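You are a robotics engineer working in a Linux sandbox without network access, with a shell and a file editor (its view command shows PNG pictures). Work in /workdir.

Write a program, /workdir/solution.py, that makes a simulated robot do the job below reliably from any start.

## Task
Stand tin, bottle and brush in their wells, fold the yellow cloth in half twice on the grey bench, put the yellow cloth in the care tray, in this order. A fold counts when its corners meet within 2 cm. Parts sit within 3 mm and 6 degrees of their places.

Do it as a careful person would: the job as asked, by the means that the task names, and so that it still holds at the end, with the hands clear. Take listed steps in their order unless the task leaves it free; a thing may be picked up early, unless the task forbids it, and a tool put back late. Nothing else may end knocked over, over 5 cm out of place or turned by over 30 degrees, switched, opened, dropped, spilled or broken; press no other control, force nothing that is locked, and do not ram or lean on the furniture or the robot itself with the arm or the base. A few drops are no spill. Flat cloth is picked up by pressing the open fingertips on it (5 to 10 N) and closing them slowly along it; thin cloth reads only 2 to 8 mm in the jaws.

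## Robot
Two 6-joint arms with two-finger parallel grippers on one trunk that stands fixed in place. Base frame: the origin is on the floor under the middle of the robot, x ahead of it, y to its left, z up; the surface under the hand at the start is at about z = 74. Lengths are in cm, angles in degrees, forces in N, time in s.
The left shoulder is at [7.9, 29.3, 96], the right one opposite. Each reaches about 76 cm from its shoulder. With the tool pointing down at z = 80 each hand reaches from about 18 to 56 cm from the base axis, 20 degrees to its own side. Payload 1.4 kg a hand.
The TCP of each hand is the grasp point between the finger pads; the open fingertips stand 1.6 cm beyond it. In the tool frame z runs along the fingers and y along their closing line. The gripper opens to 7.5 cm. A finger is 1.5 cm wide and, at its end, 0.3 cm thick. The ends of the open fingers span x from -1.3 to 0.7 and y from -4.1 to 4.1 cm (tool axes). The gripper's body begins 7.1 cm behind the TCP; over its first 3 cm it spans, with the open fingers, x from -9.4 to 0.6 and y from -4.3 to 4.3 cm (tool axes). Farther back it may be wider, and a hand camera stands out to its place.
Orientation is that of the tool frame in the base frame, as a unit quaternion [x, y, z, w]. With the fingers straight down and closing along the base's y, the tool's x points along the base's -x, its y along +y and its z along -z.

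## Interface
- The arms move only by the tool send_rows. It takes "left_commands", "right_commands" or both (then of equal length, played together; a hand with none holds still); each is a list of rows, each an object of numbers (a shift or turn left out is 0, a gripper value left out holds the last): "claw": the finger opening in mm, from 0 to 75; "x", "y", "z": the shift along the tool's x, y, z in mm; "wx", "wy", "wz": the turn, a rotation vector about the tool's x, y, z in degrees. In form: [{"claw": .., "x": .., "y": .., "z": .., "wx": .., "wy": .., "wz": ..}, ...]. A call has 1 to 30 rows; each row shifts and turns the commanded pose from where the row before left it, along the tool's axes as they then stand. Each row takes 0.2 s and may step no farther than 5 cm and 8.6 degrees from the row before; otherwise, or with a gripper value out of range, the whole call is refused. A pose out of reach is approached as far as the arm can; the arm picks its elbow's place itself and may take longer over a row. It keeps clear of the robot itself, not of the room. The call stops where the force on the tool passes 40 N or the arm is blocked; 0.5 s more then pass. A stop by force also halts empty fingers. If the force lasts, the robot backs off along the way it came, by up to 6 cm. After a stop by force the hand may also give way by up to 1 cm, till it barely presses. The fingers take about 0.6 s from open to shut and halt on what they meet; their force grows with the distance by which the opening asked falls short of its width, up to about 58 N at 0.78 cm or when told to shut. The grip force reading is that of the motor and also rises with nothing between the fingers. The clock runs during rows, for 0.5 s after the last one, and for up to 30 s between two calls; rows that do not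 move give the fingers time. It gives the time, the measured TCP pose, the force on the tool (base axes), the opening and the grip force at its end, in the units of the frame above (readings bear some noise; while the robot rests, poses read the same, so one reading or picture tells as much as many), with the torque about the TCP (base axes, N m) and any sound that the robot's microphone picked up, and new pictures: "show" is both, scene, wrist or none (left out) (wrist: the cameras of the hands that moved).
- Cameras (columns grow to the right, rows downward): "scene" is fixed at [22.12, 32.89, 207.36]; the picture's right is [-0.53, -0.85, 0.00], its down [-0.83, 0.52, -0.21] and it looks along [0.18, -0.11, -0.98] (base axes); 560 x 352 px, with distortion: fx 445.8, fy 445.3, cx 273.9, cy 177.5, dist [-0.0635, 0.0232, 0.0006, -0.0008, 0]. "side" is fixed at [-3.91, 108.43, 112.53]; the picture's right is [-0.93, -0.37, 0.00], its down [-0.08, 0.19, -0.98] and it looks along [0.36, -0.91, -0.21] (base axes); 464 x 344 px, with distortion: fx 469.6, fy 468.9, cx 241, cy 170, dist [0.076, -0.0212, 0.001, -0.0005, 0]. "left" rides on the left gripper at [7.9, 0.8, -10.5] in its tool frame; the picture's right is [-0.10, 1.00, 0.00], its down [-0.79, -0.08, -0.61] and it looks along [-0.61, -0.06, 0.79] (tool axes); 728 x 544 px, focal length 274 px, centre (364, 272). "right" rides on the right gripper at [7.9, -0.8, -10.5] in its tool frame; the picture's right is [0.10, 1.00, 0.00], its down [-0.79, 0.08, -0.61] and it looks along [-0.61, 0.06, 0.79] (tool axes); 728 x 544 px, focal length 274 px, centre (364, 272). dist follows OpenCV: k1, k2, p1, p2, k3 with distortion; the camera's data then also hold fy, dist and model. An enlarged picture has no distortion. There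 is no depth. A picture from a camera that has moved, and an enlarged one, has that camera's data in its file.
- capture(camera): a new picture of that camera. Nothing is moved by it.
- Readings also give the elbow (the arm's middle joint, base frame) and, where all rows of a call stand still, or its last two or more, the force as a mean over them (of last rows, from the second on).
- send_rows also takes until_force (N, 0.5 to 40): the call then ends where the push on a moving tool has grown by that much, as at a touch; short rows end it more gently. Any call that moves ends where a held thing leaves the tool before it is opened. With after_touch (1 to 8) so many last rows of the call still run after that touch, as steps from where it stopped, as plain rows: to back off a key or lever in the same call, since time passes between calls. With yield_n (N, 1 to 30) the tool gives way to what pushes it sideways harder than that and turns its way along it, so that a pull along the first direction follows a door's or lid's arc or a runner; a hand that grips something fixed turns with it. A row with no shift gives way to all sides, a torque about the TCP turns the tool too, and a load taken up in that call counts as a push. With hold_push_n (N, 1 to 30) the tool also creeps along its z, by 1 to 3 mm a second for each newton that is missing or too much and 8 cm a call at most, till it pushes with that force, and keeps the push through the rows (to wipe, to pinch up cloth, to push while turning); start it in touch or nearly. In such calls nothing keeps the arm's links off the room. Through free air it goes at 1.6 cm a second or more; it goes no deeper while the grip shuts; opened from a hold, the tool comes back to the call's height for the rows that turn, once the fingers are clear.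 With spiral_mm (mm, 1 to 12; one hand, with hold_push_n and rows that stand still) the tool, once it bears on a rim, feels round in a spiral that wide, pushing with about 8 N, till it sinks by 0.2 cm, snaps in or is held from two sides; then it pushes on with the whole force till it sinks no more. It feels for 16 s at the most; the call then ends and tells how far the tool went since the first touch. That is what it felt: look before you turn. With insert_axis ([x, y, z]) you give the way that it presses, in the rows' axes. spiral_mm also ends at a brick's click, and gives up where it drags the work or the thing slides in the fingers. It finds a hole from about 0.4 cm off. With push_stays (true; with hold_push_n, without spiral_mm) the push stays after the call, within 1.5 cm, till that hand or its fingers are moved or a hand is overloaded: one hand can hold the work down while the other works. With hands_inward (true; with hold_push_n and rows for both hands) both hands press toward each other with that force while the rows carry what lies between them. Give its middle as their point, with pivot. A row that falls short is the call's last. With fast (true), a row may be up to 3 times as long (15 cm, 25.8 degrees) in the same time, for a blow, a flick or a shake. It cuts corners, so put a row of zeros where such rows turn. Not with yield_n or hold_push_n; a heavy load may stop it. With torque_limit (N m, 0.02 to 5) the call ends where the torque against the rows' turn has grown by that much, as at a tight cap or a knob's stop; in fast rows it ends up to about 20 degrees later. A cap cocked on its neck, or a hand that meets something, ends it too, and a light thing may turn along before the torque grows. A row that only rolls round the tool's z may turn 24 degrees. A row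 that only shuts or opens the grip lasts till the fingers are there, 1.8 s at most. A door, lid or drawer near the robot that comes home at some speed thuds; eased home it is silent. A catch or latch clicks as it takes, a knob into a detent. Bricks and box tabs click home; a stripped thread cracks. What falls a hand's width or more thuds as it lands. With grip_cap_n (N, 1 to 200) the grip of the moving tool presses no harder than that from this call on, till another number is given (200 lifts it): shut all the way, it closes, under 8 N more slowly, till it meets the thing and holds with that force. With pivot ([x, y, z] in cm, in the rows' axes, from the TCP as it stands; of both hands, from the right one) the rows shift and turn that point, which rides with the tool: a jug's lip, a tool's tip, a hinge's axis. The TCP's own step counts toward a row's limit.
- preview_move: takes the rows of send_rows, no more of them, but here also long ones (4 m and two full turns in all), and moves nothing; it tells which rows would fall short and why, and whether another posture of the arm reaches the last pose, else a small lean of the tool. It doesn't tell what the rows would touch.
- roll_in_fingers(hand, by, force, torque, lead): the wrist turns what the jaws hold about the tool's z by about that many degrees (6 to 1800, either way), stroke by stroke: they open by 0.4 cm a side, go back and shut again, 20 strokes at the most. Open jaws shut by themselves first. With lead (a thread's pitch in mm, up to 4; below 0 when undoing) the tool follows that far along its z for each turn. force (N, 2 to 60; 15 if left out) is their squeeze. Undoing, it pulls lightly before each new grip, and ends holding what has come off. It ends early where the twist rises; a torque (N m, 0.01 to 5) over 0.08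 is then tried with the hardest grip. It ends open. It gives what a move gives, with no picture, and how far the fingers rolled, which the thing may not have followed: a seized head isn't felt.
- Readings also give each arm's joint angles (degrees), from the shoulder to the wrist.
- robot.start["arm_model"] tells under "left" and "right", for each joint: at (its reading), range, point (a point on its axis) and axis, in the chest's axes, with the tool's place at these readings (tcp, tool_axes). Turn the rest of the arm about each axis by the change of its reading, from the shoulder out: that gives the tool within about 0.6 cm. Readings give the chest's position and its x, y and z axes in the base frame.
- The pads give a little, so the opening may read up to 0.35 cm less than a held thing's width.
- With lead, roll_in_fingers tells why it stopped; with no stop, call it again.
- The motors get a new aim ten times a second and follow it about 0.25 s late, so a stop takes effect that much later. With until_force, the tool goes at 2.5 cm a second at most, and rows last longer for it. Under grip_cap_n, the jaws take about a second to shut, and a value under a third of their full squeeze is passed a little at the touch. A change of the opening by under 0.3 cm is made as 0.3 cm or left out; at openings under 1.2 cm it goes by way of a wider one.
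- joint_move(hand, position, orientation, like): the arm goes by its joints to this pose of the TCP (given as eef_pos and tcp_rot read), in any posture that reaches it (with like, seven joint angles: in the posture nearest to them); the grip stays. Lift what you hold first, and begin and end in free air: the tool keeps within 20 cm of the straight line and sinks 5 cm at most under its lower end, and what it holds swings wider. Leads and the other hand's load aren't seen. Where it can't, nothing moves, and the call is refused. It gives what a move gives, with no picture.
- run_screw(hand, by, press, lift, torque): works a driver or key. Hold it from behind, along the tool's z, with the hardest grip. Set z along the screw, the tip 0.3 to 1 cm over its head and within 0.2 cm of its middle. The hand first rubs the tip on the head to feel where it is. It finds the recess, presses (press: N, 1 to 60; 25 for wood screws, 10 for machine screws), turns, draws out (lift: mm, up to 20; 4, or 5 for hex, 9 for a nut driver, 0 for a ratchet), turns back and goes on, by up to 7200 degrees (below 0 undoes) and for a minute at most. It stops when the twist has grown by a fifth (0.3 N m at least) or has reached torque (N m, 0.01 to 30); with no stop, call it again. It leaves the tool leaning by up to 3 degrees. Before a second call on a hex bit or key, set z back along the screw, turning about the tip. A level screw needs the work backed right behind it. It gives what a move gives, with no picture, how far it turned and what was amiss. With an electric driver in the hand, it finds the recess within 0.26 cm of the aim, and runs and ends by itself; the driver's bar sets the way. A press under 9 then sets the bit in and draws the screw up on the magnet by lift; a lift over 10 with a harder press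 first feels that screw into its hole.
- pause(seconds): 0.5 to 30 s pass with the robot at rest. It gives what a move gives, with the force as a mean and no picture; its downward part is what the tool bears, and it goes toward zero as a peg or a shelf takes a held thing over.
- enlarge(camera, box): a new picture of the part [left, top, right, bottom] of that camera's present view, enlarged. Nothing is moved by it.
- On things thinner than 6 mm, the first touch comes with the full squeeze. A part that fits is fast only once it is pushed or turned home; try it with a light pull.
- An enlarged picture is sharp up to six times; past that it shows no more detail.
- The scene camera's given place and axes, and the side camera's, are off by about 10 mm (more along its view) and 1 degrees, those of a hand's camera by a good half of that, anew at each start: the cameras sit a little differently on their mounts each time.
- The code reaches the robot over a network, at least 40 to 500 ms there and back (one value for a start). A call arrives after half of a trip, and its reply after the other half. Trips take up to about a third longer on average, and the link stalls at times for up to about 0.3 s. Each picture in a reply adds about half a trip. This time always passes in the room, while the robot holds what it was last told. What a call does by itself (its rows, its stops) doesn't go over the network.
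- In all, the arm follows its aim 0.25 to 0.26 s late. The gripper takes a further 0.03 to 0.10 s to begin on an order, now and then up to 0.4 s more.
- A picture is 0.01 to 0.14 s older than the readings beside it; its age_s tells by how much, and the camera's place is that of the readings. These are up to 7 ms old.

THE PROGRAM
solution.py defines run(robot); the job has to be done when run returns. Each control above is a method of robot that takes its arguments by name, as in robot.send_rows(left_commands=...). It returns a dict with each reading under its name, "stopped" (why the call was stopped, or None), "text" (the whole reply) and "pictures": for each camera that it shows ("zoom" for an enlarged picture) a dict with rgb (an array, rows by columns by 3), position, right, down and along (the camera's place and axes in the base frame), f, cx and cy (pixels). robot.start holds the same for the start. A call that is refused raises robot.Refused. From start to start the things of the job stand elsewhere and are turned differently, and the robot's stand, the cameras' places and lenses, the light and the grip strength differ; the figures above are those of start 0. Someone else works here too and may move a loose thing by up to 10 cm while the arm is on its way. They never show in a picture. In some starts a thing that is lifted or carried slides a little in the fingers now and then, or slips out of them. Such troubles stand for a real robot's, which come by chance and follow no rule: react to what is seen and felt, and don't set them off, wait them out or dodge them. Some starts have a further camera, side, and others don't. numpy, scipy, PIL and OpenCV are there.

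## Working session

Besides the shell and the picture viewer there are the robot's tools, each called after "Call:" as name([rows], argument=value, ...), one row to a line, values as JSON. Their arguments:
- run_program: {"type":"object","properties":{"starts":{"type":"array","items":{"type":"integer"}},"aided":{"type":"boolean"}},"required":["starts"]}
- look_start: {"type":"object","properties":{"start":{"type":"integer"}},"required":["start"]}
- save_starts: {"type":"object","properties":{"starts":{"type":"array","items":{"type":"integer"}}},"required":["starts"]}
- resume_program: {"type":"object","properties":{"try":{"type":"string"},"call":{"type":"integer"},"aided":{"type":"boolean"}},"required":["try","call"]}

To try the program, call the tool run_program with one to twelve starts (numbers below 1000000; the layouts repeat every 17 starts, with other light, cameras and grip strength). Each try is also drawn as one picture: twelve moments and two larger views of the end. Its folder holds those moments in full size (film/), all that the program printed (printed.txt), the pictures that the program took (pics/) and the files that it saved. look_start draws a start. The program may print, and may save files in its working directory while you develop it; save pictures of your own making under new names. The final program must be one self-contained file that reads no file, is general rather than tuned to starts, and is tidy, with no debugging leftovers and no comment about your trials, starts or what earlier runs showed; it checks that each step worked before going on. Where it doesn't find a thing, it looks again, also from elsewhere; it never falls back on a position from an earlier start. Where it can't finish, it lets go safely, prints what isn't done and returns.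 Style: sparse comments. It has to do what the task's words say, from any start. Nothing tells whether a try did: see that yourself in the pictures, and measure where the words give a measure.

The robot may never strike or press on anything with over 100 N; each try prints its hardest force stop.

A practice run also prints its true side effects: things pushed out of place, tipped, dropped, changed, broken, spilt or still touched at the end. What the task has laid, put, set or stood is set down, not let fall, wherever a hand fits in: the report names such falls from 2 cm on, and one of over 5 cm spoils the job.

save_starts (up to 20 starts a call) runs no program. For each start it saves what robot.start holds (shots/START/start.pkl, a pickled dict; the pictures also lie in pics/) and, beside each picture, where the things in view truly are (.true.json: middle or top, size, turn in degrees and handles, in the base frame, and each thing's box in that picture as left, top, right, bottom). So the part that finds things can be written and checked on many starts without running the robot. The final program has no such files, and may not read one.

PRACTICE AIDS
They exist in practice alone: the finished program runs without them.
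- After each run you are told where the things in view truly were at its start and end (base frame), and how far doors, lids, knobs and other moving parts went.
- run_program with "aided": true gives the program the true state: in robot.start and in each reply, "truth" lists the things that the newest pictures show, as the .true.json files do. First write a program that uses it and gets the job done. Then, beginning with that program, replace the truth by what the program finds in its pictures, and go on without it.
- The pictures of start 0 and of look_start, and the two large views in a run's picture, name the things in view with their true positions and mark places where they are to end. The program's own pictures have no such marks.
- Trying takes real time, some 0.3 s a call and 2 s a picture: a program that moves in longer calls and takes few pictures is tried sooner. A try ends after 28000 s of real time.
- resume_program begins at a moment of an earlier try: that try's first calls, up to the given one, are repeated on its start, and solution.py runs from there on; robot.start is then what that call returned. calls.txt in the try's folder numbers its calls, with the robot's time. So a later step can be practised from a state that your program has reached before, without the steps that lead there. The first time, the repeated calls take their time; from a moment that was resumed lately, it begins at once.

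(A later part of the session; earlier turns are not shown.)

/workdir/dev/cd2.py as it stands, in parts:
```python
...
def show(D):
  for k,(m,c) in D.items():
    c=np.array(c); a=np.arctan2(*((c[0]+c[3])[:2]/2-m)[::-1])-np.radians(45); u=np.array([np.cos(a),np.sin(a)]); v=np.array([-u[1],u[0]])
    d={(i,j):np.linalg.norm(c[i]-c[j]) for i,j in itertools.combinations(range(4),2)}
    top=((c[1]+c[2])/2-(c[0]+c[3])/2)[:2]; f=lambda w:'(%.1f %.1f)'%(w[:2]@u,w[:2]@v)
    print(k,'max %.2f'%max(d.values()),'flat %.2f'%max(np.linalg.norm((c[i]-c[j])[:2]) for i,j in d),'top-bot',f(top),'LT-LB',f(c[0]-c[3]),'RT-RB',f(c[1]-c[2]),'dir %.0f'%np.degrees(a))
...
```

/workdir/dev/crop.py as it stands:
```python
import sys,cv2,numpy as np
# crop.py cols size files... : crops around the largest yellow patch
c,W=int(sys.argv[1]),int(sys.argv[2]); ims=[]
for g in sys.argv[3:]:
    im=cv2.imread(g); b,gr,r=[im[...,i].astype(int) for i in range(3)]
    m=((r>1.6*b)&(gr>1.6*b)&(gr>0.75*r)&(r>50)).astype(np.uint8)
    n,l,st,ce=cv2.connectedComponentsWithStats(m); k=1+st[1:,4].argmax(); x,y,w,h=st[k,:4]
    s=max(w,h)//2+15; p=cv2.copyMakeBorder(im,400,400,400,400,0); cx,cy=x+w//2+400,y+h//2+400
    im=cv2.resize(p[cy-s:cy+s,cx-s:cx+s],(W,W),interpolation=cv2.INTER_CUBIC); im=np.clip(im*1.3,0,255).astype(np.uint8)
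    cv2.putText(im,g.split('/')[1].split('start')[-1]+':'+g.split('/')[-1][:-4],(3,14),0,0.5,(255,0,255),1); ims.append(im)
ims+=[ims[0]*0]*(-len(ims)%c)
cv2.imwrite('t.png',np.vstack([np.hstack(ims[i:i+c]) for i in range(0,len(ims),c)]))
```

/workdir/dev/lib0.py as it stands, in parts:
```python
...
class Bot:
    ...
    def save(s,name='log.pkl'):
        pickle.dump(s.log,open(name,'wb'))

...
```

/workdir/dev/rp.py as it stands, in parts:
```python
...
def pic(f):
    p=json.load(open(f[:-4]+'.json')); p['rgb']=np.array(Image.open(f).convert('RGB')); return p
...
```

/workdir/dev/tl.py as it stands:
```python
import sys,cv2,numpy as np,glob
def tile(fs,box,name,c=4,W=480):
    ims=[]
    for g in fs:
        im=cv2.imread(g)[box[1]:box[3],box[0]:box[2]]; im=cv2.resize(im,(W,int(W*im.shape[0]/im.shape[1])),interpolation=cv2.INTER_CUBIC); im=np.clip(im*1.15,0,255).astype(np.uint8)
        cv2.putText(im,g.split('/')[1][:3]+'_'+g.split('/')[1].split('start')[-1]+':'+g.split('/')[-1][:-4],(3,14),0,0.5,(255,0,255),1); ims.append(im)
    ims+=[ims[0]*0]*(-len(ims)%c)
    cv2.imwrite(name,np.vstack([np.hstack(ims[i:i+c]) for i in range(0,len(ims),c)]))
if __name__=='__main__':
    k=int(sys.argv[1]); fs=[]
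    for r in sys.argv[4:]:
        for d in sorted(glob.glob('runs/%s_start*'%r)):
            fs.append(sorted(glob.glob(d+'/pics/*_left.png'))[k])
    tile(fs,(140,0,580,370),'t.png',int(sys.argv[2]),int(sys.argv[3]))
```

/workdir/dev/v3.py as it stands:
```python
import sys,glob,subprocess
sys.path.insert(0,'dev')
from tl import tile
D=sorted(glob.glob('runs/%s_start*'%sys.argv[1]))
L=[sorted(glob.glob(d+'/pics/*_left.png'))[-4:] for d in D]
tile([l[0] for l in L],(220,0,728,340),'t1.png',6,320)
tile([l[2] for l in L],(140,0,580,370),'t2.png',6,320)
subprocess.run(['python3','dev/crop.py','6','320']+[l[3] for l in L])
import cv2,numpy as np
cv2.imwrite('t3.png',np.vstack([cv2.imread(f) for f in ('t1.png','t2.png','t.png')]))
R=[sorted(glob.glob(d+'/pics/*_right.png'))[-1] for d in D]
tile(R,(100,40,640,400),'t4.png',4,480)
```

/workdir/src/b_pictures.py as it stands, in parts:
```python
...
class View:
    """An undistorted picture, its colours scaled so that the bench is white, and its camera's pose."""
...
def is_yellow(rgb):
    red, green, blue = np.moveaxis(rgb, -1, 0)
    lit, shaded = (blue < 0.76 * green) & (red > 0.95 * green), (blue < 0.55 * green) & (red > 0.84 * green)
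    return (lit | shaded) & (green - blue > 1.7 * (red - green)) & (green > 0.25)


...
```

Call:
run_program(starts=[144,145,146,147,148,149,150,151,152,153,154,155])

```text
start 144: the program ran to its end; ended at 627 s after 364 calls; force stops 0; side effects: none; picture: runs/079_start144/film.png
truly, at the start (base frame, cm): green wax tin middle [38.9, -13.2, 75.2], turned -73.0 degrees; wooden polishing brush middle [37.7, -28.7, 75.4], turned -7.0 degrees; leather cream bottle middle [41.9, -38.1, 77.4], turned -104.0 degrees; yellow cloth middle [50.4, 15.3, 74.1], its own corners [[33.3, 29.5, 74.1], [36.2, -0.6, 74.1], [66.5, 1.6, 74.1], [63.7, 31.7, 74.1]], 100% lying open; grey bench top [73.7, -9.7, 74.0], turned -90.0 degrees; care tray top [57.5, -17.0, 74.6], turned -90.0 degrees
truly, at the end (base frame, cm): green wax tin middle [63.2, -34.7, 75.8], turned -84.0 degrees; wooden polishing brush middle [53.4, -31.7, 76.0], turned -90.0 degrees; leather cream bottle middle [53.5, -38.1, 78.0], turned -104.0 degrees; yellow cloth middle [57.4, -17.4, 75.1], its own corners [[49.7, -11.1, 74.9], [49.9, -10.8, 75.4], [49.6, -11.5, 75.5], [48.9, -11.1, 74.7]], 27% lying open; grey bench top [73.7, -9.7, 74.0], turned -90.0 degrees; care tray top [57.5, -17.0, 74.6], turned -90.0 degrees; wooden care tray middle [57.5, -24.2, 75.2], turned -90.0 degrees
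All steps are done.

start 145: the program ran to its end; ended at 521 s after 372 calls; force stops 0; side effects: none; picture: runs/079_start145/film.png
truly, at the start (base frame, cm): green wax tin middle [27.8, -16.7, 75.2], turned -108.0 degrees; wooden polishing brush middle [30.3, -30.4, 75.4], turned 147.0 degrees; leather cream bottle middle [28.3, -40.7, 77.4], turned -88.0 degrees; yellow cloth middle [46.8, 11.5, 74.1], its own corners [[34.3, 29.8, 74.1], [28.7, 0.1, 74.1], [58.5, -6.1, 74.1], [64.0, 23.6, 74.1]], 100% lying open; grey bench top [63.7, -14.7, 74.0], turned -90.0 degrees; care tray top [47.5, -22.0, 74.6], turned -90.0 degrees; wooden care tray middle [47.5, -29.2, 75.2], turned -90.0 degrees
truly, at the end (base frame, cm): green wax tin middle [53.2, -39.7, 75.8], turned -148.0 degrees; wooden polishing brush middle [43.3, -36.8, 76.0], turned 90.0 degrees; leather cream bottle middle [43.4, -43.2, 78.0], turned -89.0 degrees; yellow cloth middle [46.2, -23.3, 75.1], its own corners [[38.4, -16.1, 74.8], [46.1, -19.2, 74.9], [39.8, -16.3, 75.4], [38.3, -17.0, 74.7]], 27% lying open; grey bench top [63.7, -14.7, 74.0], turned -90.0 degrees; care tray top [47.5, -22.0, 74.6], turned -90.0 degrees; white charger middle [17.7, 76.8, 86.6], turned -90.0 degrees; wooden care tray middle [47.5, -29.2, 75.2], turned -90.0 degrees
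All steps are done.

start 146: the program ran to its end; ended at 520 s after 361 calls; force stops 0; side effects: none; picture: runs/079_start146/film.png
truly, at the start (base frame, cm): green wax tin middle [32.2, -11.1, 75.2], turned -94.0 degrees; wooden polishing brush middle [33.9, -24.1, 75.4], turned 65.0 degrees; leather cream bottle middle [33.9, -32.2, 77.4], turned -118.0 degrees; yellow cloth middle [47.7, 21.5, 74.1], its own corners [[38.1, 41.4, 74.1], [28.2, 12.8, 74.1], [56.7, 2.4, 74.1], [66.6, 31.0, 74.1]], 100% lying open; grey bench top [68.7, -4.7, 74.0], turned -90.0 degrees; care tray top [52.5, -12.0, 74.6], turned -90.0 degrees; wooden care tray middle [52.5, -19.2, 75.2], turned -90.0 degrees
truly, at the end (base frame, cm): green wax tin middle [58.1, -29.6, 75.8], turned -134.0 degrees; wooden polishing brush middle [48.4, -26.5, 76.0], turned 90.0 degrees; leather cream bottle middle [48.5, -33.1, 78.0], turned -118.0 degrees; yellow cloth middle [51.8, -12.1, 75.1], its own corners [[43.7, -5.8, 74.8], [44.0, -5.1, 75.6], [44.2, -6.2, 75.7], [43.7, -6.1, 74.7]], 27% lying open; grey bench top [68.7, -4.7, 74.0], turned -90.0 degrees; care tray top [52.5, -12.0, 74.6], turned -90.0 degrees; white charger middle [22.7, 86.8, 86.6], turned -90.0 degrees; wooden care tray middle [52.5, -19.2, 75.2], turned -90.0 degrees
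All steps are done.

start 147: the program ran to its end; ended at 503 s after 349 calls; force stops 0; side effects: none; picture: runs/079_start147/film.png
truly, at the start (base frame, cm): green wax tin middle [40.8, -14.8, 75.2], turned -110.0 degrees; wooden polishing brush middle [39.9, -28.7, 75.4], turned -38.0 degrees; leather cream bottle middle [39.5, -38.2, 77.4], turned -64.0 degrees; yellow cloth middle [56.2, 13.7, 74.1], its own corners [[39.7, 28.5, 74.1], [41.4, -1.7, 74.1], [71.8, -0.5, 74.1], [70.0, 29.7, 74.1]], 100% lying open; grey bench top [73.7, -9.7, 74.0], turned -90.0 degrees; care tray top [57.5, -17.0, 74.6], turned -90.0 degrees; wooden care tray middle [57.5, -24.2, 75.2], turned -90.0 degrees
truly, at the end (base frame, cm): green wax tin middle [63.1, -34.8, 75.8], turned -139.0 degrees; wooden polishing brush middle [53.4, -31.6, 76.0], turned -90.0 degrees; leather cream bottle middle [53.5, -38.2, 78.0], turned -65.0 degrees; yellow cloth middle [57.1, -17.6, 75.2], its own corners [[49.0, -11.6, 74.8], [49.9, -10.3, 75.5], [49.8, -11.0, 75.6], [48.9, -11.8, 74.7]], 27% lying open; grey bench top [73.7, -9.7, 74.0], turned -90.0 degrees; care tray top [57.5, -17.0, 74.6], turned -90.0 degrees; glue brush middle [14.2, 70.6, 76.3], turned -170.0 degrees; wooden care tray middle [57.5, -24.2, 75.2], turned -90.0 degrees
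All steps are done.

start 148: the program ran to its end; ended at 532 s after 392 calls; force stops 0; side effects: none; picture: runs/079_start148/film.png
truly, at the start (base frame, cm): green wax tin middle [28.6, -11.1, 75.2], turned -91.0 degrees; wooden polishing brush middle [27.0, -20.4, 75.4], turned -164.0 degrees; leather cream bottle middle [27.4, -34.0, 77.4], turned -68.0 degrees; yellow cloth middle [40.5, 13.2, 74.1], its own corners [[24.7, 28.8, 74.1], [25.0, -1.5, 74.1], [55.3, -1.8, 74.1], [55.1, 28.5, 74.1]], 100% lying open; grey bench top [63.7, -9.7, 74.0], turned -90.0 degrees; care tray top [47.5, -17.0, 74.6], turned -90.0 degrees; wooden care tray middle [47.5, -24.2, 75.2], turned -90.0 degrees
truly, at the end (base frame, cm): green wax tin middle [53.3, -34.7, 75.8], turned -141.0 degrees; wooden polishing brush middle [43.3, -31.6, 76.0], turned 90.0 degrees; leather cream bottle middle [43.4, -38.2, 78.0], turned -78.0 degrees; yellow cloth middle [47.5, -16.7, 75.1], its own corners [[40.3, -9.3, 74.9], [40.7, -8.9, 75.5], [40.8, -10.0, 75.6], [40.3, -9.5, 74.7]], 27% lying open; grey bench top [63.7, -9.7, 74.0], turned -90.0 degrees; care tray top [47.5, -17.0, 74.6], turned -90.0 degrees; white charger middle [17.7, 81.8, 86.6], turned -90.0 degrees; wooden care tray middle [47.5, -24.2, 75.2], turned -90.0 degrees
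All steps are done.

start 149: the program ran to its end; ended at 494 s after 342 calls; force stops 0; side effects: none; picture: runs/079_start149/film.png
truly, at the start (base frame, cm): green wax tin middle [22.8, -9.5, 75.2], turned -77.0 degrees; wooden polishing brush middle [25.7, -21.7, 75.4], turned -22.0 degrees; leather cream bottle middle [27.9, -33.0, 77.4], turned -72.0 degrees; yellow cloth middle [41.5, 23.7, 74.1], its own corners [[33.1, 44.2, 74.1], [21.5, 16.2, 74.1], [49.3, 4.1, 74.1], [60.9, 31.9, 74.1]], 100% lying open; grey bench top [58.7, -4.7, 74.0], turned -90.0 degrees; care tray top [42.5, -12.0, 74.6], turned -90.0 degrees; wooden care tray middle [42.5, -19.2, 75.2], turned -90.0 degrees
truly, at the end (base frame, cm): green wax tin middle [48.1, -29.8, 75.8], turned -126.0 degrees; wooden polishing brush middle [38.4, -26.6, 76.0], turned -90.0 degrees; leather cream bottle middle [38.4, -33.2, 78.0], turned -72.0 degrees; yellow cloth middle [43.1, -11.3, 75.1], its own corners [[37.5, -2.9, 74.8], [36.6, -3.7, 75.6], [36.2, -4.4, 75.6], [36.6, -2.9, 74.7]], 27% lying open; grey bench top [58.7, -4.7, 74.0], turned -90.0 degrees; care tray top [42.5, -12.0, 74.6], turned -90.0 degrees; glue brush middle [-0.8, 75.6, 76.3], turned -170.0 degrees; white charger middle [12.7, 86.8, 86.6], turned -90.0 degrees; wooden care tray middle [42.5, -19.2, 75.2], turned -90.0 degrees
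All steps are done.

start 150: the program ran to its end; ended at 531 s after 346 calls; force stops 0; side effects: none; picture: runs/079_start150/film.png
truly, at the start (base frame, cm): green wax tin middle [34.4, -5.9, 75.2], turned -117.0 degrees; wooden polishing brush middle [36.1, -17.8, 75.4], turned -19.0 degrees; leather cream bottle middle [37.7, -32.2, 77.4], turned -96.0 degrees; yellow cloth middle [48.2, 19.6, 74.1], its own corners [[31.8, 34.5, 74.1], [33.3, 4.3, 74.1], [63.7, 5.2, 74.1], [62.1, 35.5, 74.1]], 100% lying open; grey bench top [68.7, -4.7, 74.0], turned -90.0 degrees; care tray top [52.5, -12.0, 74.6], turned -90.0 degrees; wooden care tray middle [52.5, -19.2, 75.2], turned -90.0 degrees
truly, at the end (base frame, cm): green wax tin middle [58.0, -29.8, 75.8], turned -157.0 degrees; wooden polishing brush middle [48.2, -26.7, 76.0], turned -90.0 degrees; leather cream bottle middle [48.3, -33.3, 78.0], turned -95.0 degrees; yellow cloth middle [53.0, -11.8, 75.2], its own corners [[46.0, -4.8, 74.9], [46.6, -3.8, 75.6], [45.7, -4.5, 75.7], [46.4, -5.0, 74.7]], 26% lying open; grey bench top [68.7, -4.7, 74.0], turned -90.0 degrees; care tray top [52.4, -12.0, 74.6], turned -90.0 degrees; glue brush middle [9.2, 75.6, 76.3], turned -170.0 degrees; white charger middle [22.7, 86.8, 86.6], turned -90.0 degrees; wooden care tray middle [52.4, -19.2, 75.2], turned -90.0 degrees; crusted glue pot middle [-13.1, 84.6, 81.3], turned 180.0 degrees
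All steps are done.

start 151: the program ran to its end; ended at 624 s after 460 calls; force stops 0; side effects: none; picture: runs/079_start151/film.png
truly, at the start (base frame, cm): green wax tin middle [32.6, -10.8, 75.2], turned -93.0 degrees; wooden polishing brush middle [34.5, -19.2, 75.4], turned -69.0 degrees; leather cream bottle middle [37.6, -32.3, 77.4], turned -64.0 degrees; yellow cloth middle [47.9, 20.5, 74.1], its own corners [[33.9, 37.7, 74.1], [30.8, 7.7, 74.1], [60.9, 3.9, 74.1], [64.1, 34.0, 74.1]], 100% lying open; grey bench top [68.7, -4.7, 74.0], turned -90.0 degrees; care tray top [52.5, -12.0, 74.6], turned -90.0 degrees; wooden care tray middle [52.5, -19.2, 75.2], turned -90.0 degrees
truly, at the end (base frame, cm): green wax tin middle [58.1, -29.7, 75.8], turned -131.0 degrees; wooden polishing brush middle [48.6, -26.7, 76.0], turned -90.0 degrees; leather cream bottle middle [48.5, -33.2, 78.0], turned -27.0 degrees; yellow cloth middle [52.1, -12.7, 75.1], its own corners [[45.5, -4.9, 74.7], [44.9, -5.2, 75.5], [45.0, -6.3, 75.7], [45.4, -5.5, 74.7]], 26% lying open; grey bench top [68.7, -4.7, 74.0], turned -90.0 degrees; care tray top [52.5, -12.0, 74.6], turned -90.0 degrees; glue brush middle [9.2, 75.6, 76.3], turned -170.0 degrees; white charger middle [22.7, 86.8, 86.6], turned -90.0 degrees; wooden care tray middle [52.5, -19.2, 75.2], turned -90.0 degrees; crusted glue pot middle [-13.1, 84.6, 81.3], turned 180.0 degrees; glue-caked board middle [-13.3, 84.6, 77.0], turned -179.0 degrees
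All steps are done.

start 152: the program ran to its end; ended at 555 s after 376 calls; force stops 0; side effects: none; picture: runs/079_start152/film.png
truly, at the start (base frame, cm): green wax tin middle [40.1, -14.1, 75.2], turned -82.0 degrees; wooden polishing brush middle [39.8, -29.2, 75.4], turned -110.0 degrees; leather cream bottle middle [41.8, -39.3, 77.4], turned -67.0 degrees; yellow cloth middle [57.4, 11.6, 74.1], its own corners [[41.8, 27.4, 74.1], [41.7, -2.9, 74.1], [72.0, -3.6, 74.1], [72.2, 26.6, 74.1]], 100% lying open; grey bench top [73.7, -14.7, 74.0], turned -90.0 degrees; care tray top [57.5, -22.0, 74.6], turned -90.0 degrees
truly, at the end (base frame, cm): green wax tin middle [63.0, -39.7, 75.8], turned -129.0 degrees; wooden polishing brush middle [53.5, -36.6, 76.0], turned -90.0 degrees; leather cream bottle middle [53.4, -43.3, 78.0], turned -63.0 degrees; yellow cloth middle [57.9, -22.2, 75.1], its own corners [[50.9, -14.8, 74.8], [50.7, -15.4, 75.4], [50.9, -15.7, 75.6], [49.9, -15.2, 74.7]], 26% lying open; grey bench top [73.7, -14.7, 74.0], turned -90.0 degrees; care tray top [57.4, -22.0, 74.6], turned -90.0 degrees; glue brush middle [14.2, 65.6, 76.3], turned -170.0 degrees; white charger middle [27.7, 76.8, 86.6], turned -90.0 degrees; crusted glue pot middle [-8.1, 74.6, 81.3], turned 180.0 degrees; glue-caked board middle [-8.3, 74.6, 77.0], turned -179.0 degrees; wooden care tray middle [57.4, -29.2, 75.2], turned -90.0 degrees; thread spool middle [25.4, 93.3, 79.6], turned 180.0 degrees
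All steps are done.

start 153: the program ran to its end; ended at 739 s after 422 calls; force stops 0; side effects: none; picture: runs/079_start153/film.png
truly, at the start (base frame, cm): green wax tin middle [28.4, 0.7, 75.2], turned -108.0 degrees; wooden polishing brush middle [29.3, -17.4, 75.4], turned 47.0 degrees; leather cream bottle middle [30.2, -25.4, 77.4], turned -87.0 degrees; yellow cloth middle [41.6, 27.6, 74.1], its own corners [[28.5, 45.5, 74.1], [23.9, 15.6, 74.1], [53.9, 10.4, 74.1], [58.4, 40.3, 74.1]], 100% lying open; grey bench top [63.8, 0.3, 74.0], turned -90.0 degrees; care tray top [47.5, -7.0, 74.6], turned -90.0 degrees; wooden care tray middle [47.5, -14.2, 75.2], turned -90.0 degrees
truly, at the end (base frame, cm): green wax tin middle [51.5, -32.5, 75.8], turned -146.0 degrees; wooden polishing brush middle [41.6, -29.8, 76.0], turned 91.0 degrees; leather cream bottle middle [41.9, -36.3, 78.0], turned -115.0 degrees; yellow cloth middle [43.8, -17.2, 75.1], its own corners [[36.5, -10.1, 74.9], [37.4, -9.2, 75.1], [36.6, -9.9, 75.5], [36.5, -10.3, 74.7]], 27% lying open; grey bench top [63.8, 0.3, 74.0], turned -90.0 degrees; care tray top [45.4, -15.0, 74.6], turned -88.0 degrees; wooden care tray middle [45.5, -22.2, 75.2], turned -88.0 degrees; glue brush middle [4.2, 80.6, 76.3], turned -170.0 degrees; white charger middle [17.7, 91.8, 86.6], turned -90.0 degrees
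All steps are done.

start 154: the program ran to its end; ended at 517 s after 326 calls; force stops 0; side effects: none; picture: runs/079_start154/film.png
truly, at the start (base frame, cm): green wax tin middle [38.7, -9.0, 75.2], turned -86.0 degrees; wooden polishing brush middle [40.3, -30.0, 75.4], turned 2.0 degrees; leather cream bottle middle [38.3, -39.3, 77.4], turned -66.0 degrees; yellow cloth middle [53.2, 15.3, 74.1], its own corners [[37.3, 30.7, 74.1], [37.8, 0.5, 74.1], [68.2, 0.4, 74.1], [67.6, 30.7, 74.1]], 100% lying open; grey bench top [73.7, -9.7, 74.0], turned -90.0 degrees; care tray top [57.5, -17.0, 74.6], turned -90.0 degrees; wooden care tray middle [57.5, -24.2, 75.2], turned -90.0 degrees
truly, at the end (base frame, cm): green wax tin middle [63.1, -34.8, 75.8], turned -127.0 degrees; wooden polishing brush middle [53.5, -31.7, 76.0], turned 89.0 degrees; leather cream bottle middle [53.4, -38.2, 78.0], turned -57.0 degrees; yellow cloth middle [58.0, -16.5, 75.1], its own corners [[50.4, -9.2, 74.8], [50.9, -9.1, 76.0], [50.7, -11.1, 75.7], [50.3, -9.4, 74.7]], 26% lying open; grey bench top [73.7, -9.7, 74.0], turned -90.0 degrees; care tray top [57.5, -17.0, 74.6], turned -90.0 degrees; glue brush middle [14.2, 70.6, 76.3], turned -170.0 degrees; white charger middle [27.7, 81.8, 86.6], turned -90.0 degrees; crusted glue pot middle [-8.1, 79.6, 81.3], turned 180.0 degrees; glue-caked board middle [-8.3, 79.6, 77.0], turned -179.0 degrees; wooden care tray middle [57.5, -24.2, 75.2], turned -90.0 degrees
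All steps are done.

start 155: the program ran to its end; ended at 699 s after 389 calls; force stops 0; side effects: none; picture: runs/079_start155/film.png
truly, at the start (base frame, cm): green wax tin middle [35.9, -5.9, 75.2], turned -87.0 degrees; wooden polishing brush middle [34.9, -18.1, 75.4], turned 150.0 degrees; leather cream bottle middle [33.8, -34.1, 77.4], turned -108.0 degrees; yellow cloth middle [53.1, 21.5, 74.1], its own corners [[38.0, 37.8, 74.1], [36.9, 7.5, 74.1], [67.3, 5.8, 74.1], [68.4, 36.1, 74.1]], 100% lying open; grey bench top [68.7, -4.7, 74.0], turned -90.0 degrees; care tray top [52.5, -12.0, 74.6], turned -90.0 degrees; wooden care tray middle [52.5, -19.2, 75.2], turned -90.0 degrees
truly, at the end (base frame, cm): green wax tin middle [58.1, -29.7, 75.8], turned -104.0 degrees; wooden polishing brush middle [48.4, -26.7, 76.0], turned 90.0 degrees; leather cream bottle middle [48.5, -33.3, 78.0], turned -107.0 degrees; yellow cloth middle [52.6, -12.5, 75.2], its own corners [[45.7, -5.2, 74.9], [46.1, -5.0, 75.4], [46.0, -5.4, 75.5], [45.0, -5.3, 74.7]], 27% lying open; grey bench top [68.7, -4.7, 74.0], turned -90.0 degrees; care tray top [52.5, -12.0, 74.6], turned -90.0 degrees; white charger middle [22.7, 86.8, 86.6], turned -90.0 degrees; wooden care tray middle [52.5, -19.2, 75.2], turned -90.0 degrees
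All steps are done.
```

```bash
cd /workdir && cp -r src bak/src_y && cat > dev/d79.py <<'EOF'
import sys; sys.path.insert(0,'dev')
from cd2 import show
show({
144:([57.4,-17.4],[[49.7, -11.1, 74.9], [49.9, -10.8, 75.4], [49.6, -11.5, 75.5], [48.9, -11.1, 74.7]]),
145:([46.2,-23.3],[[38.4, -16.1, 74.8], [46.1, -19.2, 74.9], [39.8, -16.3, 75.4], [38.3, -17.0, 74.7]]),
146:([51.8,-12.1],[[43.7, -5.8, 74.8], [44.0, -5.1, 75.6], [44.2, -6.2, 75.7], [43.7, -6.1, 74.7]]),
147:([57.1,-17.6],[[49.0, -11.6, 74.8], [49.9, -10.3, 75.5], [49.8, -11.0, 75.6], [48.9, -11.8, 74.7]]),
148:([47.5,-16.7],[[40.3, -9.3, 74.9], [40.7, -8.9, 75.5], [40.8, -10.0, 75.6], [40.3, -9.5, 74.7]]),
149:([43.1,-11.3],[[37.5, -2.9, 74.8], [36.6, -3.7, 75.6], [36.2, -4.4, 75.6], [36.6, -2.9, 74.7]]),
150:([53.0,-11.8],[[46.0, -4.8, 74.9], [46.6, -3.8, 75.6], [45.7, -4.5, 75.7], [46.4, -5.0, 74.7]]),
151:([52.1,-12.7],[[45.5, -4.9, 74.7], [44.9, -5.2, 75.5], [45.0, -6.3, 75.7], [45.4, -5.5, 74.7]]),
152:([57.9,-22.2],[[50.9, -14.8, 74.8], [50.7, -15.4, 75.4], [50.9, -15.7, 75.6], [49.9, -15.2, 74.7]]),
153:([43.8,-17.2],[[36.5, -10.1, 74.9], [37.4, -9.2, 75.1], [36.6, -9.9, 75.5], [36.5, -10.3, 74.7]]),
154:([58.0,-16.5],[[50.4, -9.2, 74.8], [50.9, -9.1, 76.0], [50.7, -11.1, 75.7], [50.3, -9.4, 74.7]]),
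155:([52.6,-12.5],[[45.7, -5.2, 74.9], [46.1, -5.0, 75.4], [46.0, -5.4, 75.5], [45.0, -5.3, 74.7]])})
EOF
python3 dev/d79.py; (python3 dev/v3.py 079 &  python3 dev/rp.py 079 >/dev/null; wait); for d in runs/079_start*; do echo $d $(ls $d/pics | grep png | tail -6 | tr '\n' ' '); done
```

```text
144 max 1.26 flat 1.04 top-bot (-0.1 -0.4) LT-LB (-0.1 -0.8) RT-RB (0.7 -0.4) dir 97
145 max 8.30 flat 8.30 top-bot (-1.5 -4.5) LT-LB (0.9 -0.2) RT-RB (-3.4 -6.1) dir 94
146 max 1.38 flat 1.12 top-bot (0.2 -0.4) LT-LB (0.3 -0.0) RT-RB (1.1 0.0) dir 98
147 max 1.97 flat 1.80 top-bot (0.9 -1.1) LT-LB (0.2 -0.1) RT-RB (0.7 -0.2) dir 99
148 max 1.14 flat 1.10 top-bot (-0.0 -0.5) LT-LB (0.2 0.0) RT-RB (1.1 0.1) dir 90
149 max 2.14 flat 1.98 top-bot (-1.2 0.5) LT-LB (0.1 -0.9) RT-RB (0.8 -0.3) dir 81
150 max 1.51 flat 1.22 top-bot (0.7 0.1) LT-LB (0.2 0.4) RT-RB (0.7 -0.9) dir 90
151 max 1.79 flat 1.49 top-bot (-0.6 0.5) LT-LB (0.6 -0.1) RT-RB (1.1 0.2) dir 87
152 max 1.44 flat 1.12 top-bot (-0.6 -0.4) LT-LB (0.4 -1.0) RT-RB (0.3 0.2) dir 91
153 max 1.48 flat 1.42 top-bot (0.6 -0.5) LT-LB (0.2 -0.0) RT-RB (0.7 -0.8) dir 91
154 max 2.12 flat 2.01 top-bot (-0.8 -0.4) LT-LB (0.2 -0.1) RT-RB (2.0 -0.3) dir 92
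155 max 1.34 flat 1.14 top-bot (0.0 -0.7) LT-LB (0.1 -0.7) RT-RB (0.4 -0.1) dir 90
runs/079_start144 346_left.png 373_zoom.png 377_right.png 379_right.png 384_right.png 411_right.png
runs/079_start145 330_left.png 353_left.png 379_zoom.png 383_right.png 386_right.png 414_right.png
runs/079_start146 355_zoom.png 359_right.png 361_right.png 365_right.png 389_right.png 404_right.png
runs/079_start147 326_left.png 350_zoom.png 354_right.png 356_right.png 362_right.png 392_right.png
runs/079_start148 360_left.png 386_zoom.png 390_right.png 396_right.png 422_right.png 437_right.png
runs/079_start149 307_left.png 327_left.png 349_zoom.png 353_right.png 359_right.png 384_right.png
runs/079_start150 323_left.png 350_zoom.png 354_right.png 356_right.png 362_right.png 387_right.png
runs/079_start151 451_zoom.png 456_right.png 458_right.png 464_right.png 493_right.png 508_right.png
runs/079_start152 364_zoom.png 368_right.png 370_right.png 377_right.png 405_right.png 421_right.png
runs/079_start153 396_right.png 398_right.png 404_right.png 432_right.png 449_right.png 471_right.png
runs/079_start154 305_left.png 332_zoom.png 336_right.png 338_right.png 344_right.png 369_right.png
runs/079_start155 377_zoom.png 381_right.png 383_right.png 390_right.png 418_right.png 436_right.png
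Traceback (most recent call last):
  File "<string>", line 636, in jump
AttributeError: 'Rb' object has no attribute 'joint_move'

During handling of the above exception, another exception occurred:

Traceback (most recent call last):
  File "/workdir/dev/rp.py", line 24, in <module>
    a=calib(d); print(d,a.errors[:12],[f[-12:-9] for f in sorted(glob.glob(d+'/pics/*_left.png'))[7:]],flush=True)
  File "/workdir/dev/rp.py", line 15, in calib
    rig=Rig(Rb()); locate_tray(rig); arm=rig.left; br=None
                   ~~~~~~~~~~~^^^^^
  File "<string>", line 713, in locate_tray
  File "<string>", line 697, in park
  File "<string>", line 638, in jump
AttributeError: 'Rb' object has no attribute 'Refused'
```

View /workdir/t3.png

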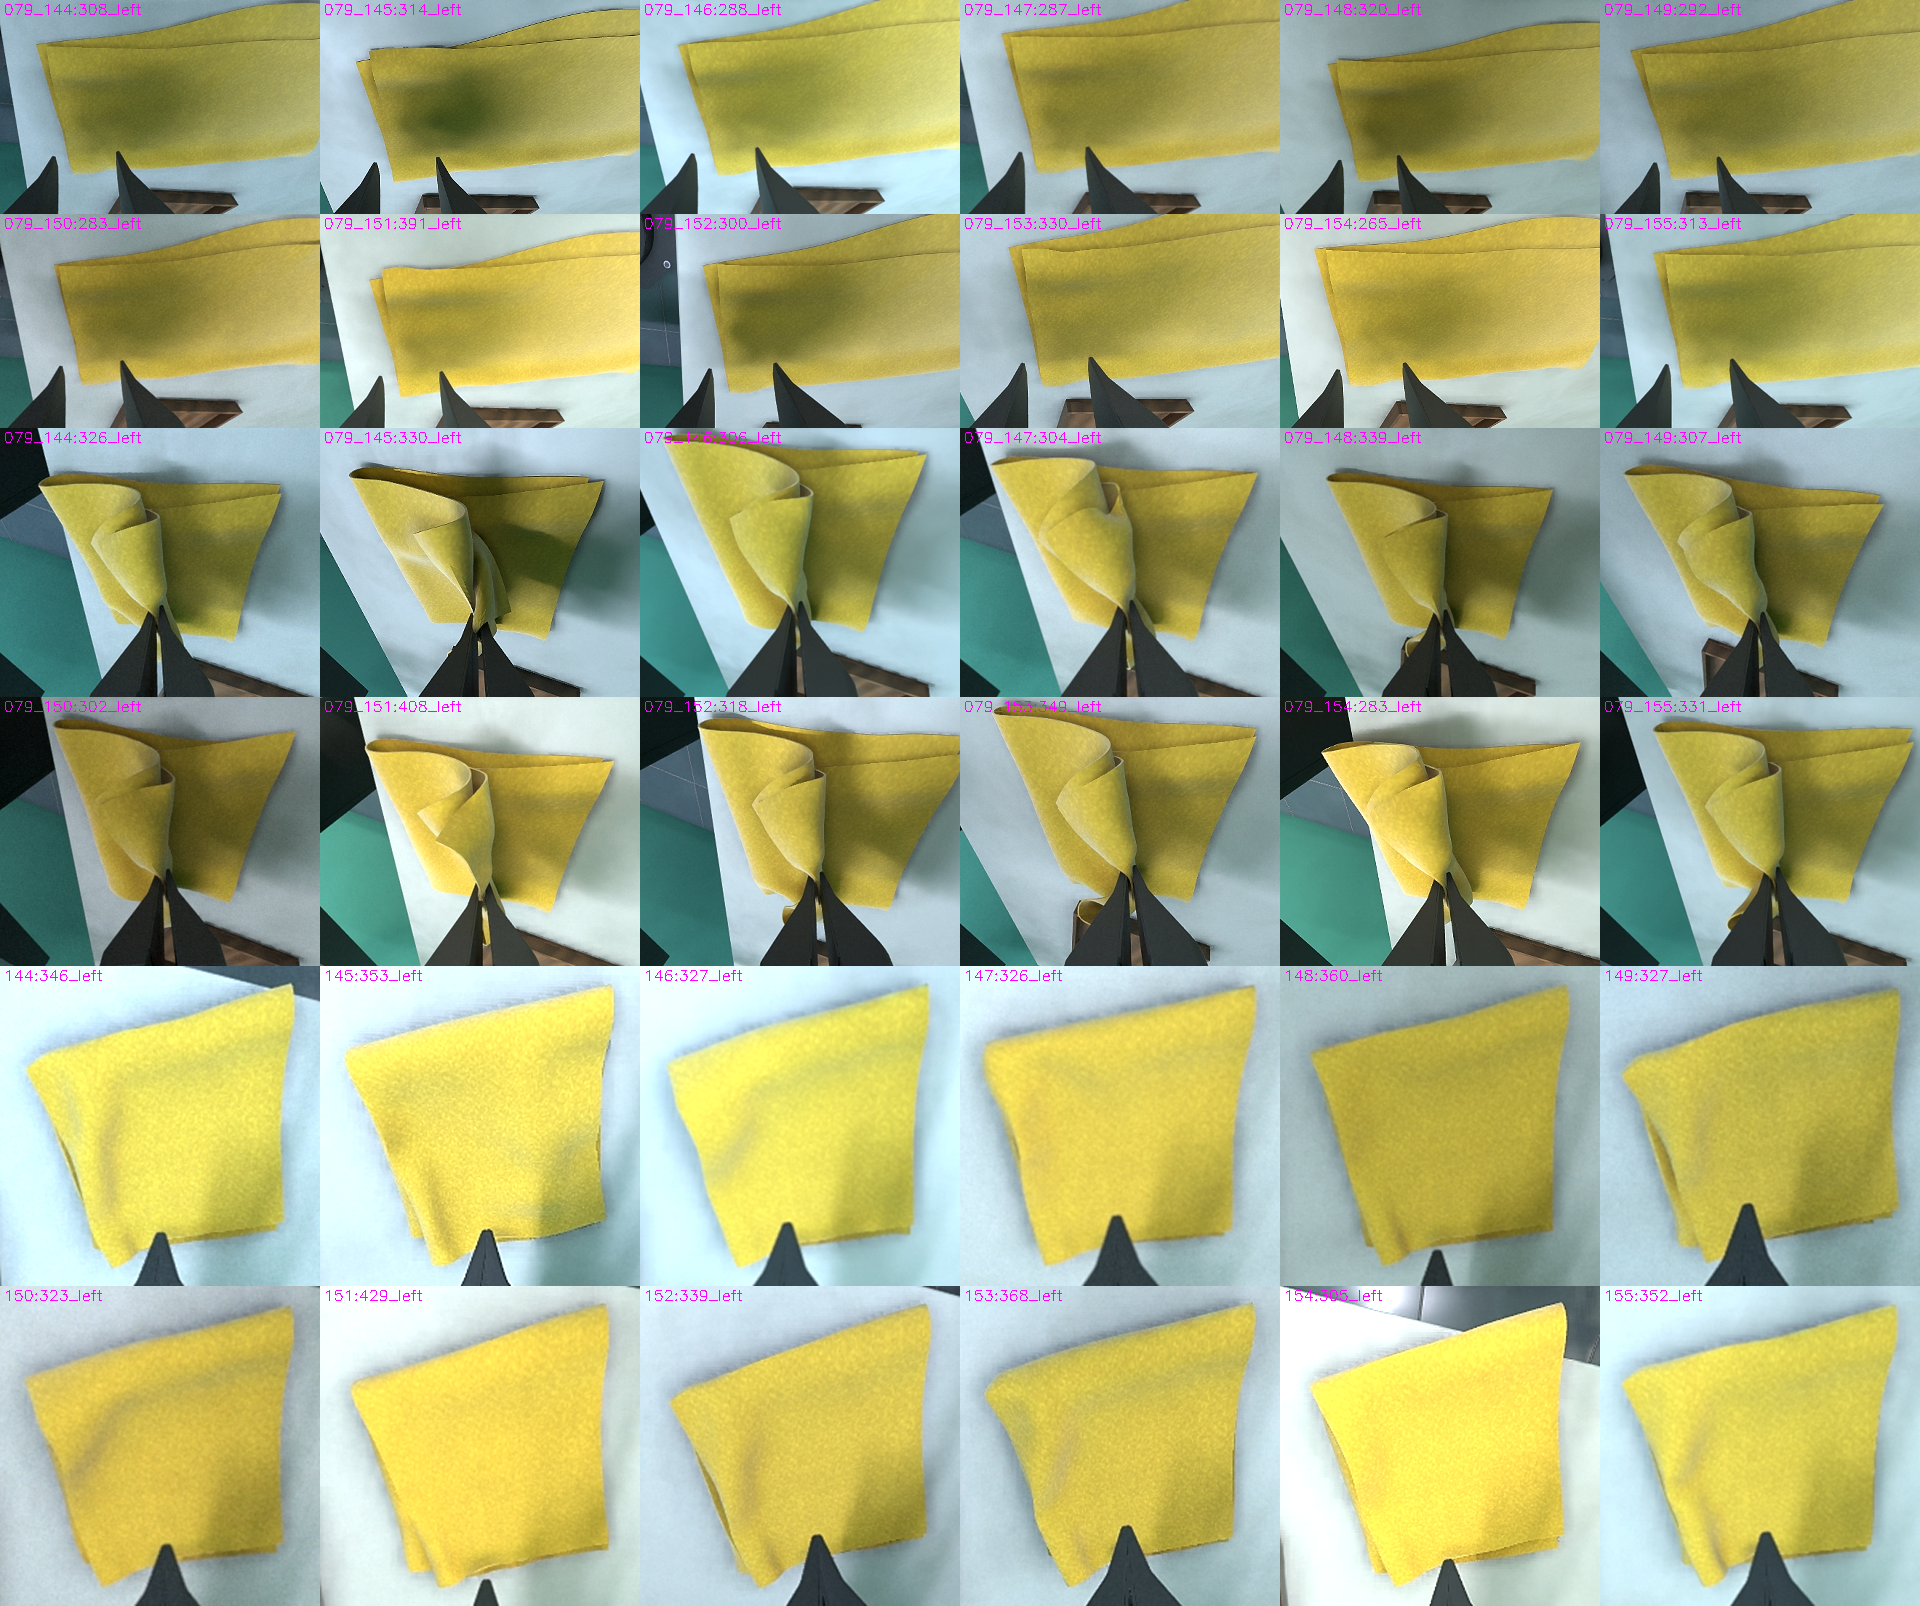

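View /workdir/t4.png

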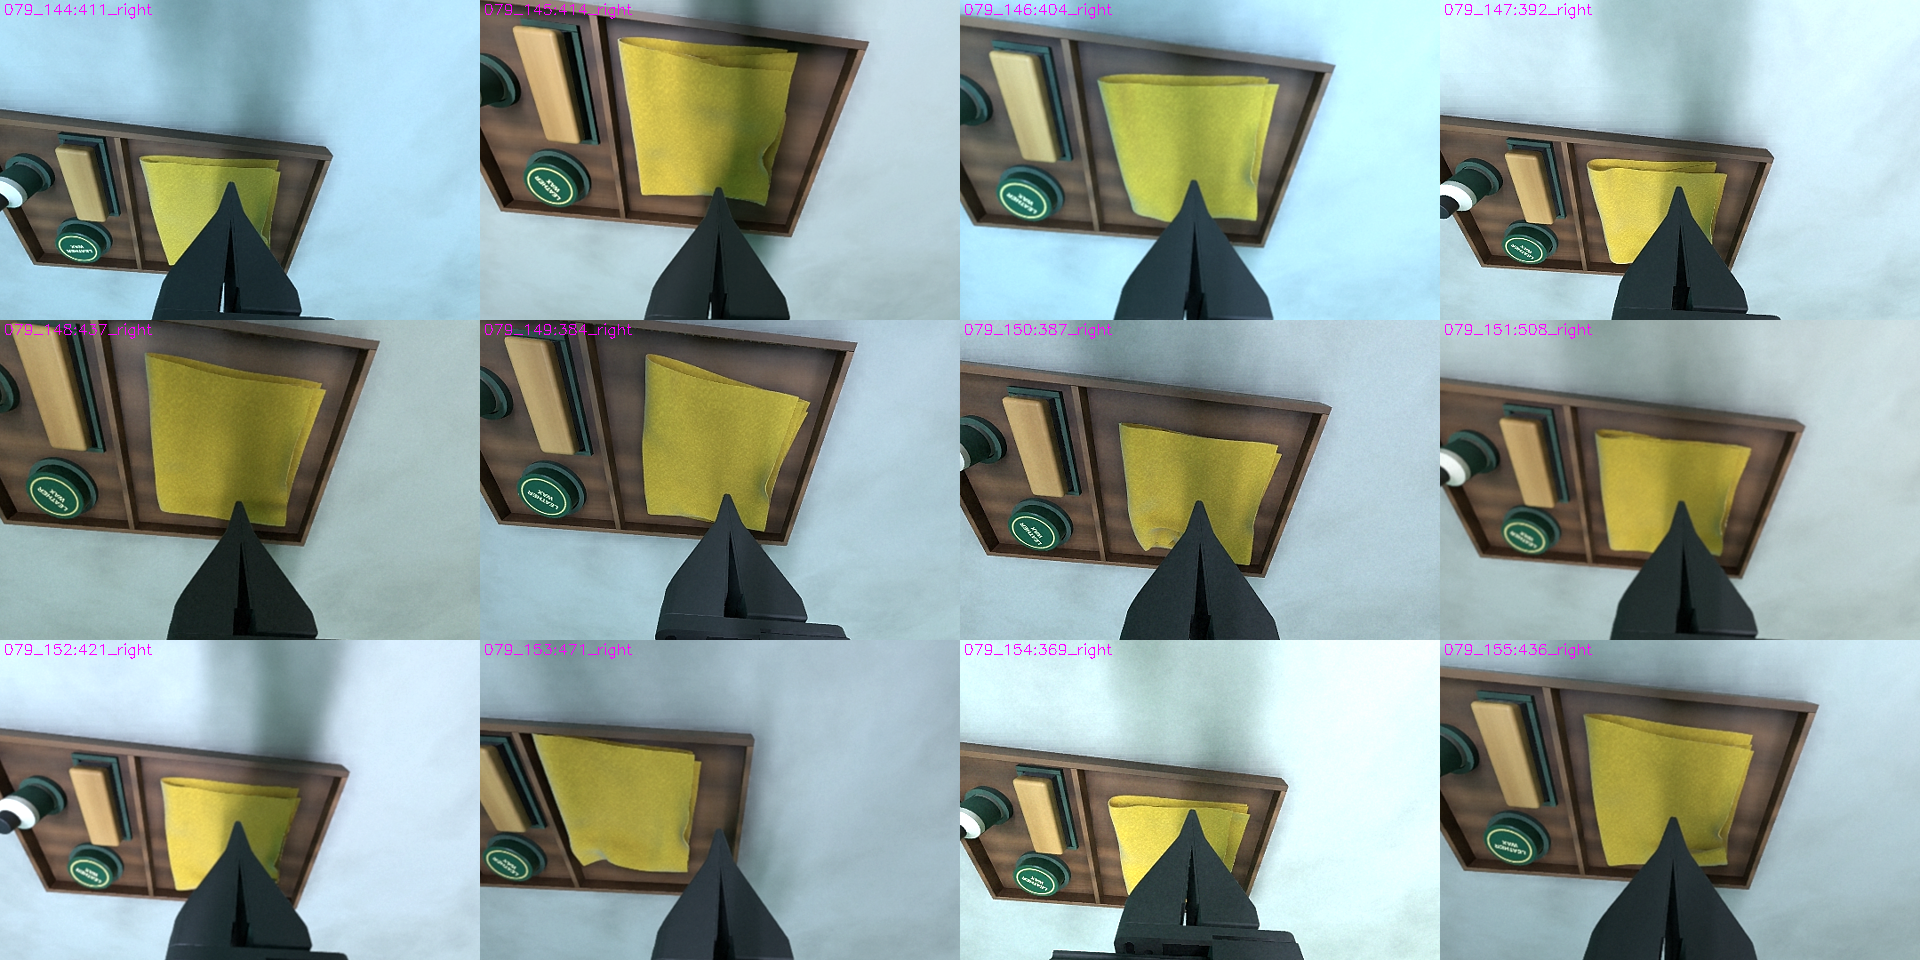

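```bash
cd /workdir && cat > dev/rv.py <<'EOF'
import sys; sys.path.insert(0,'dev')
from rp import *
tiles=[]
for d in ['runs/079_start145','runs/078_start133','runs/077_start127','runs/077_start126']:
    fz=sorted(glob.glob(d+'/pics/*_left.png'))[-9:-5]
    row=[]
    for g in fz:
        p=pic(g); v=View(p,np.eye(4)); m=is_yellow(v.rgb).astype(np.uint8)
        im=np.clip(p['rgb']*1.3,0,255).astype(np.uint8).copy()
        cv2.drawContours(im,cv2.findContours(cv2.morphologyEx(m,cv2.MORPH_OPEN,np.ones((3,3),np.uint8)),cv2.RETR_EXTERNAL,cv2.CHAIN_APPROX_NONE)[0],-1,(255,0,0),1)
        row.append(im[:360,110:610])
    tiles.append(np.concatenate(row,1))
Image.fromarray(np.concatenate(tiles,0)).save('t1.png')
EOF
python3 dev/rv.py
```

```text
(no output)
```

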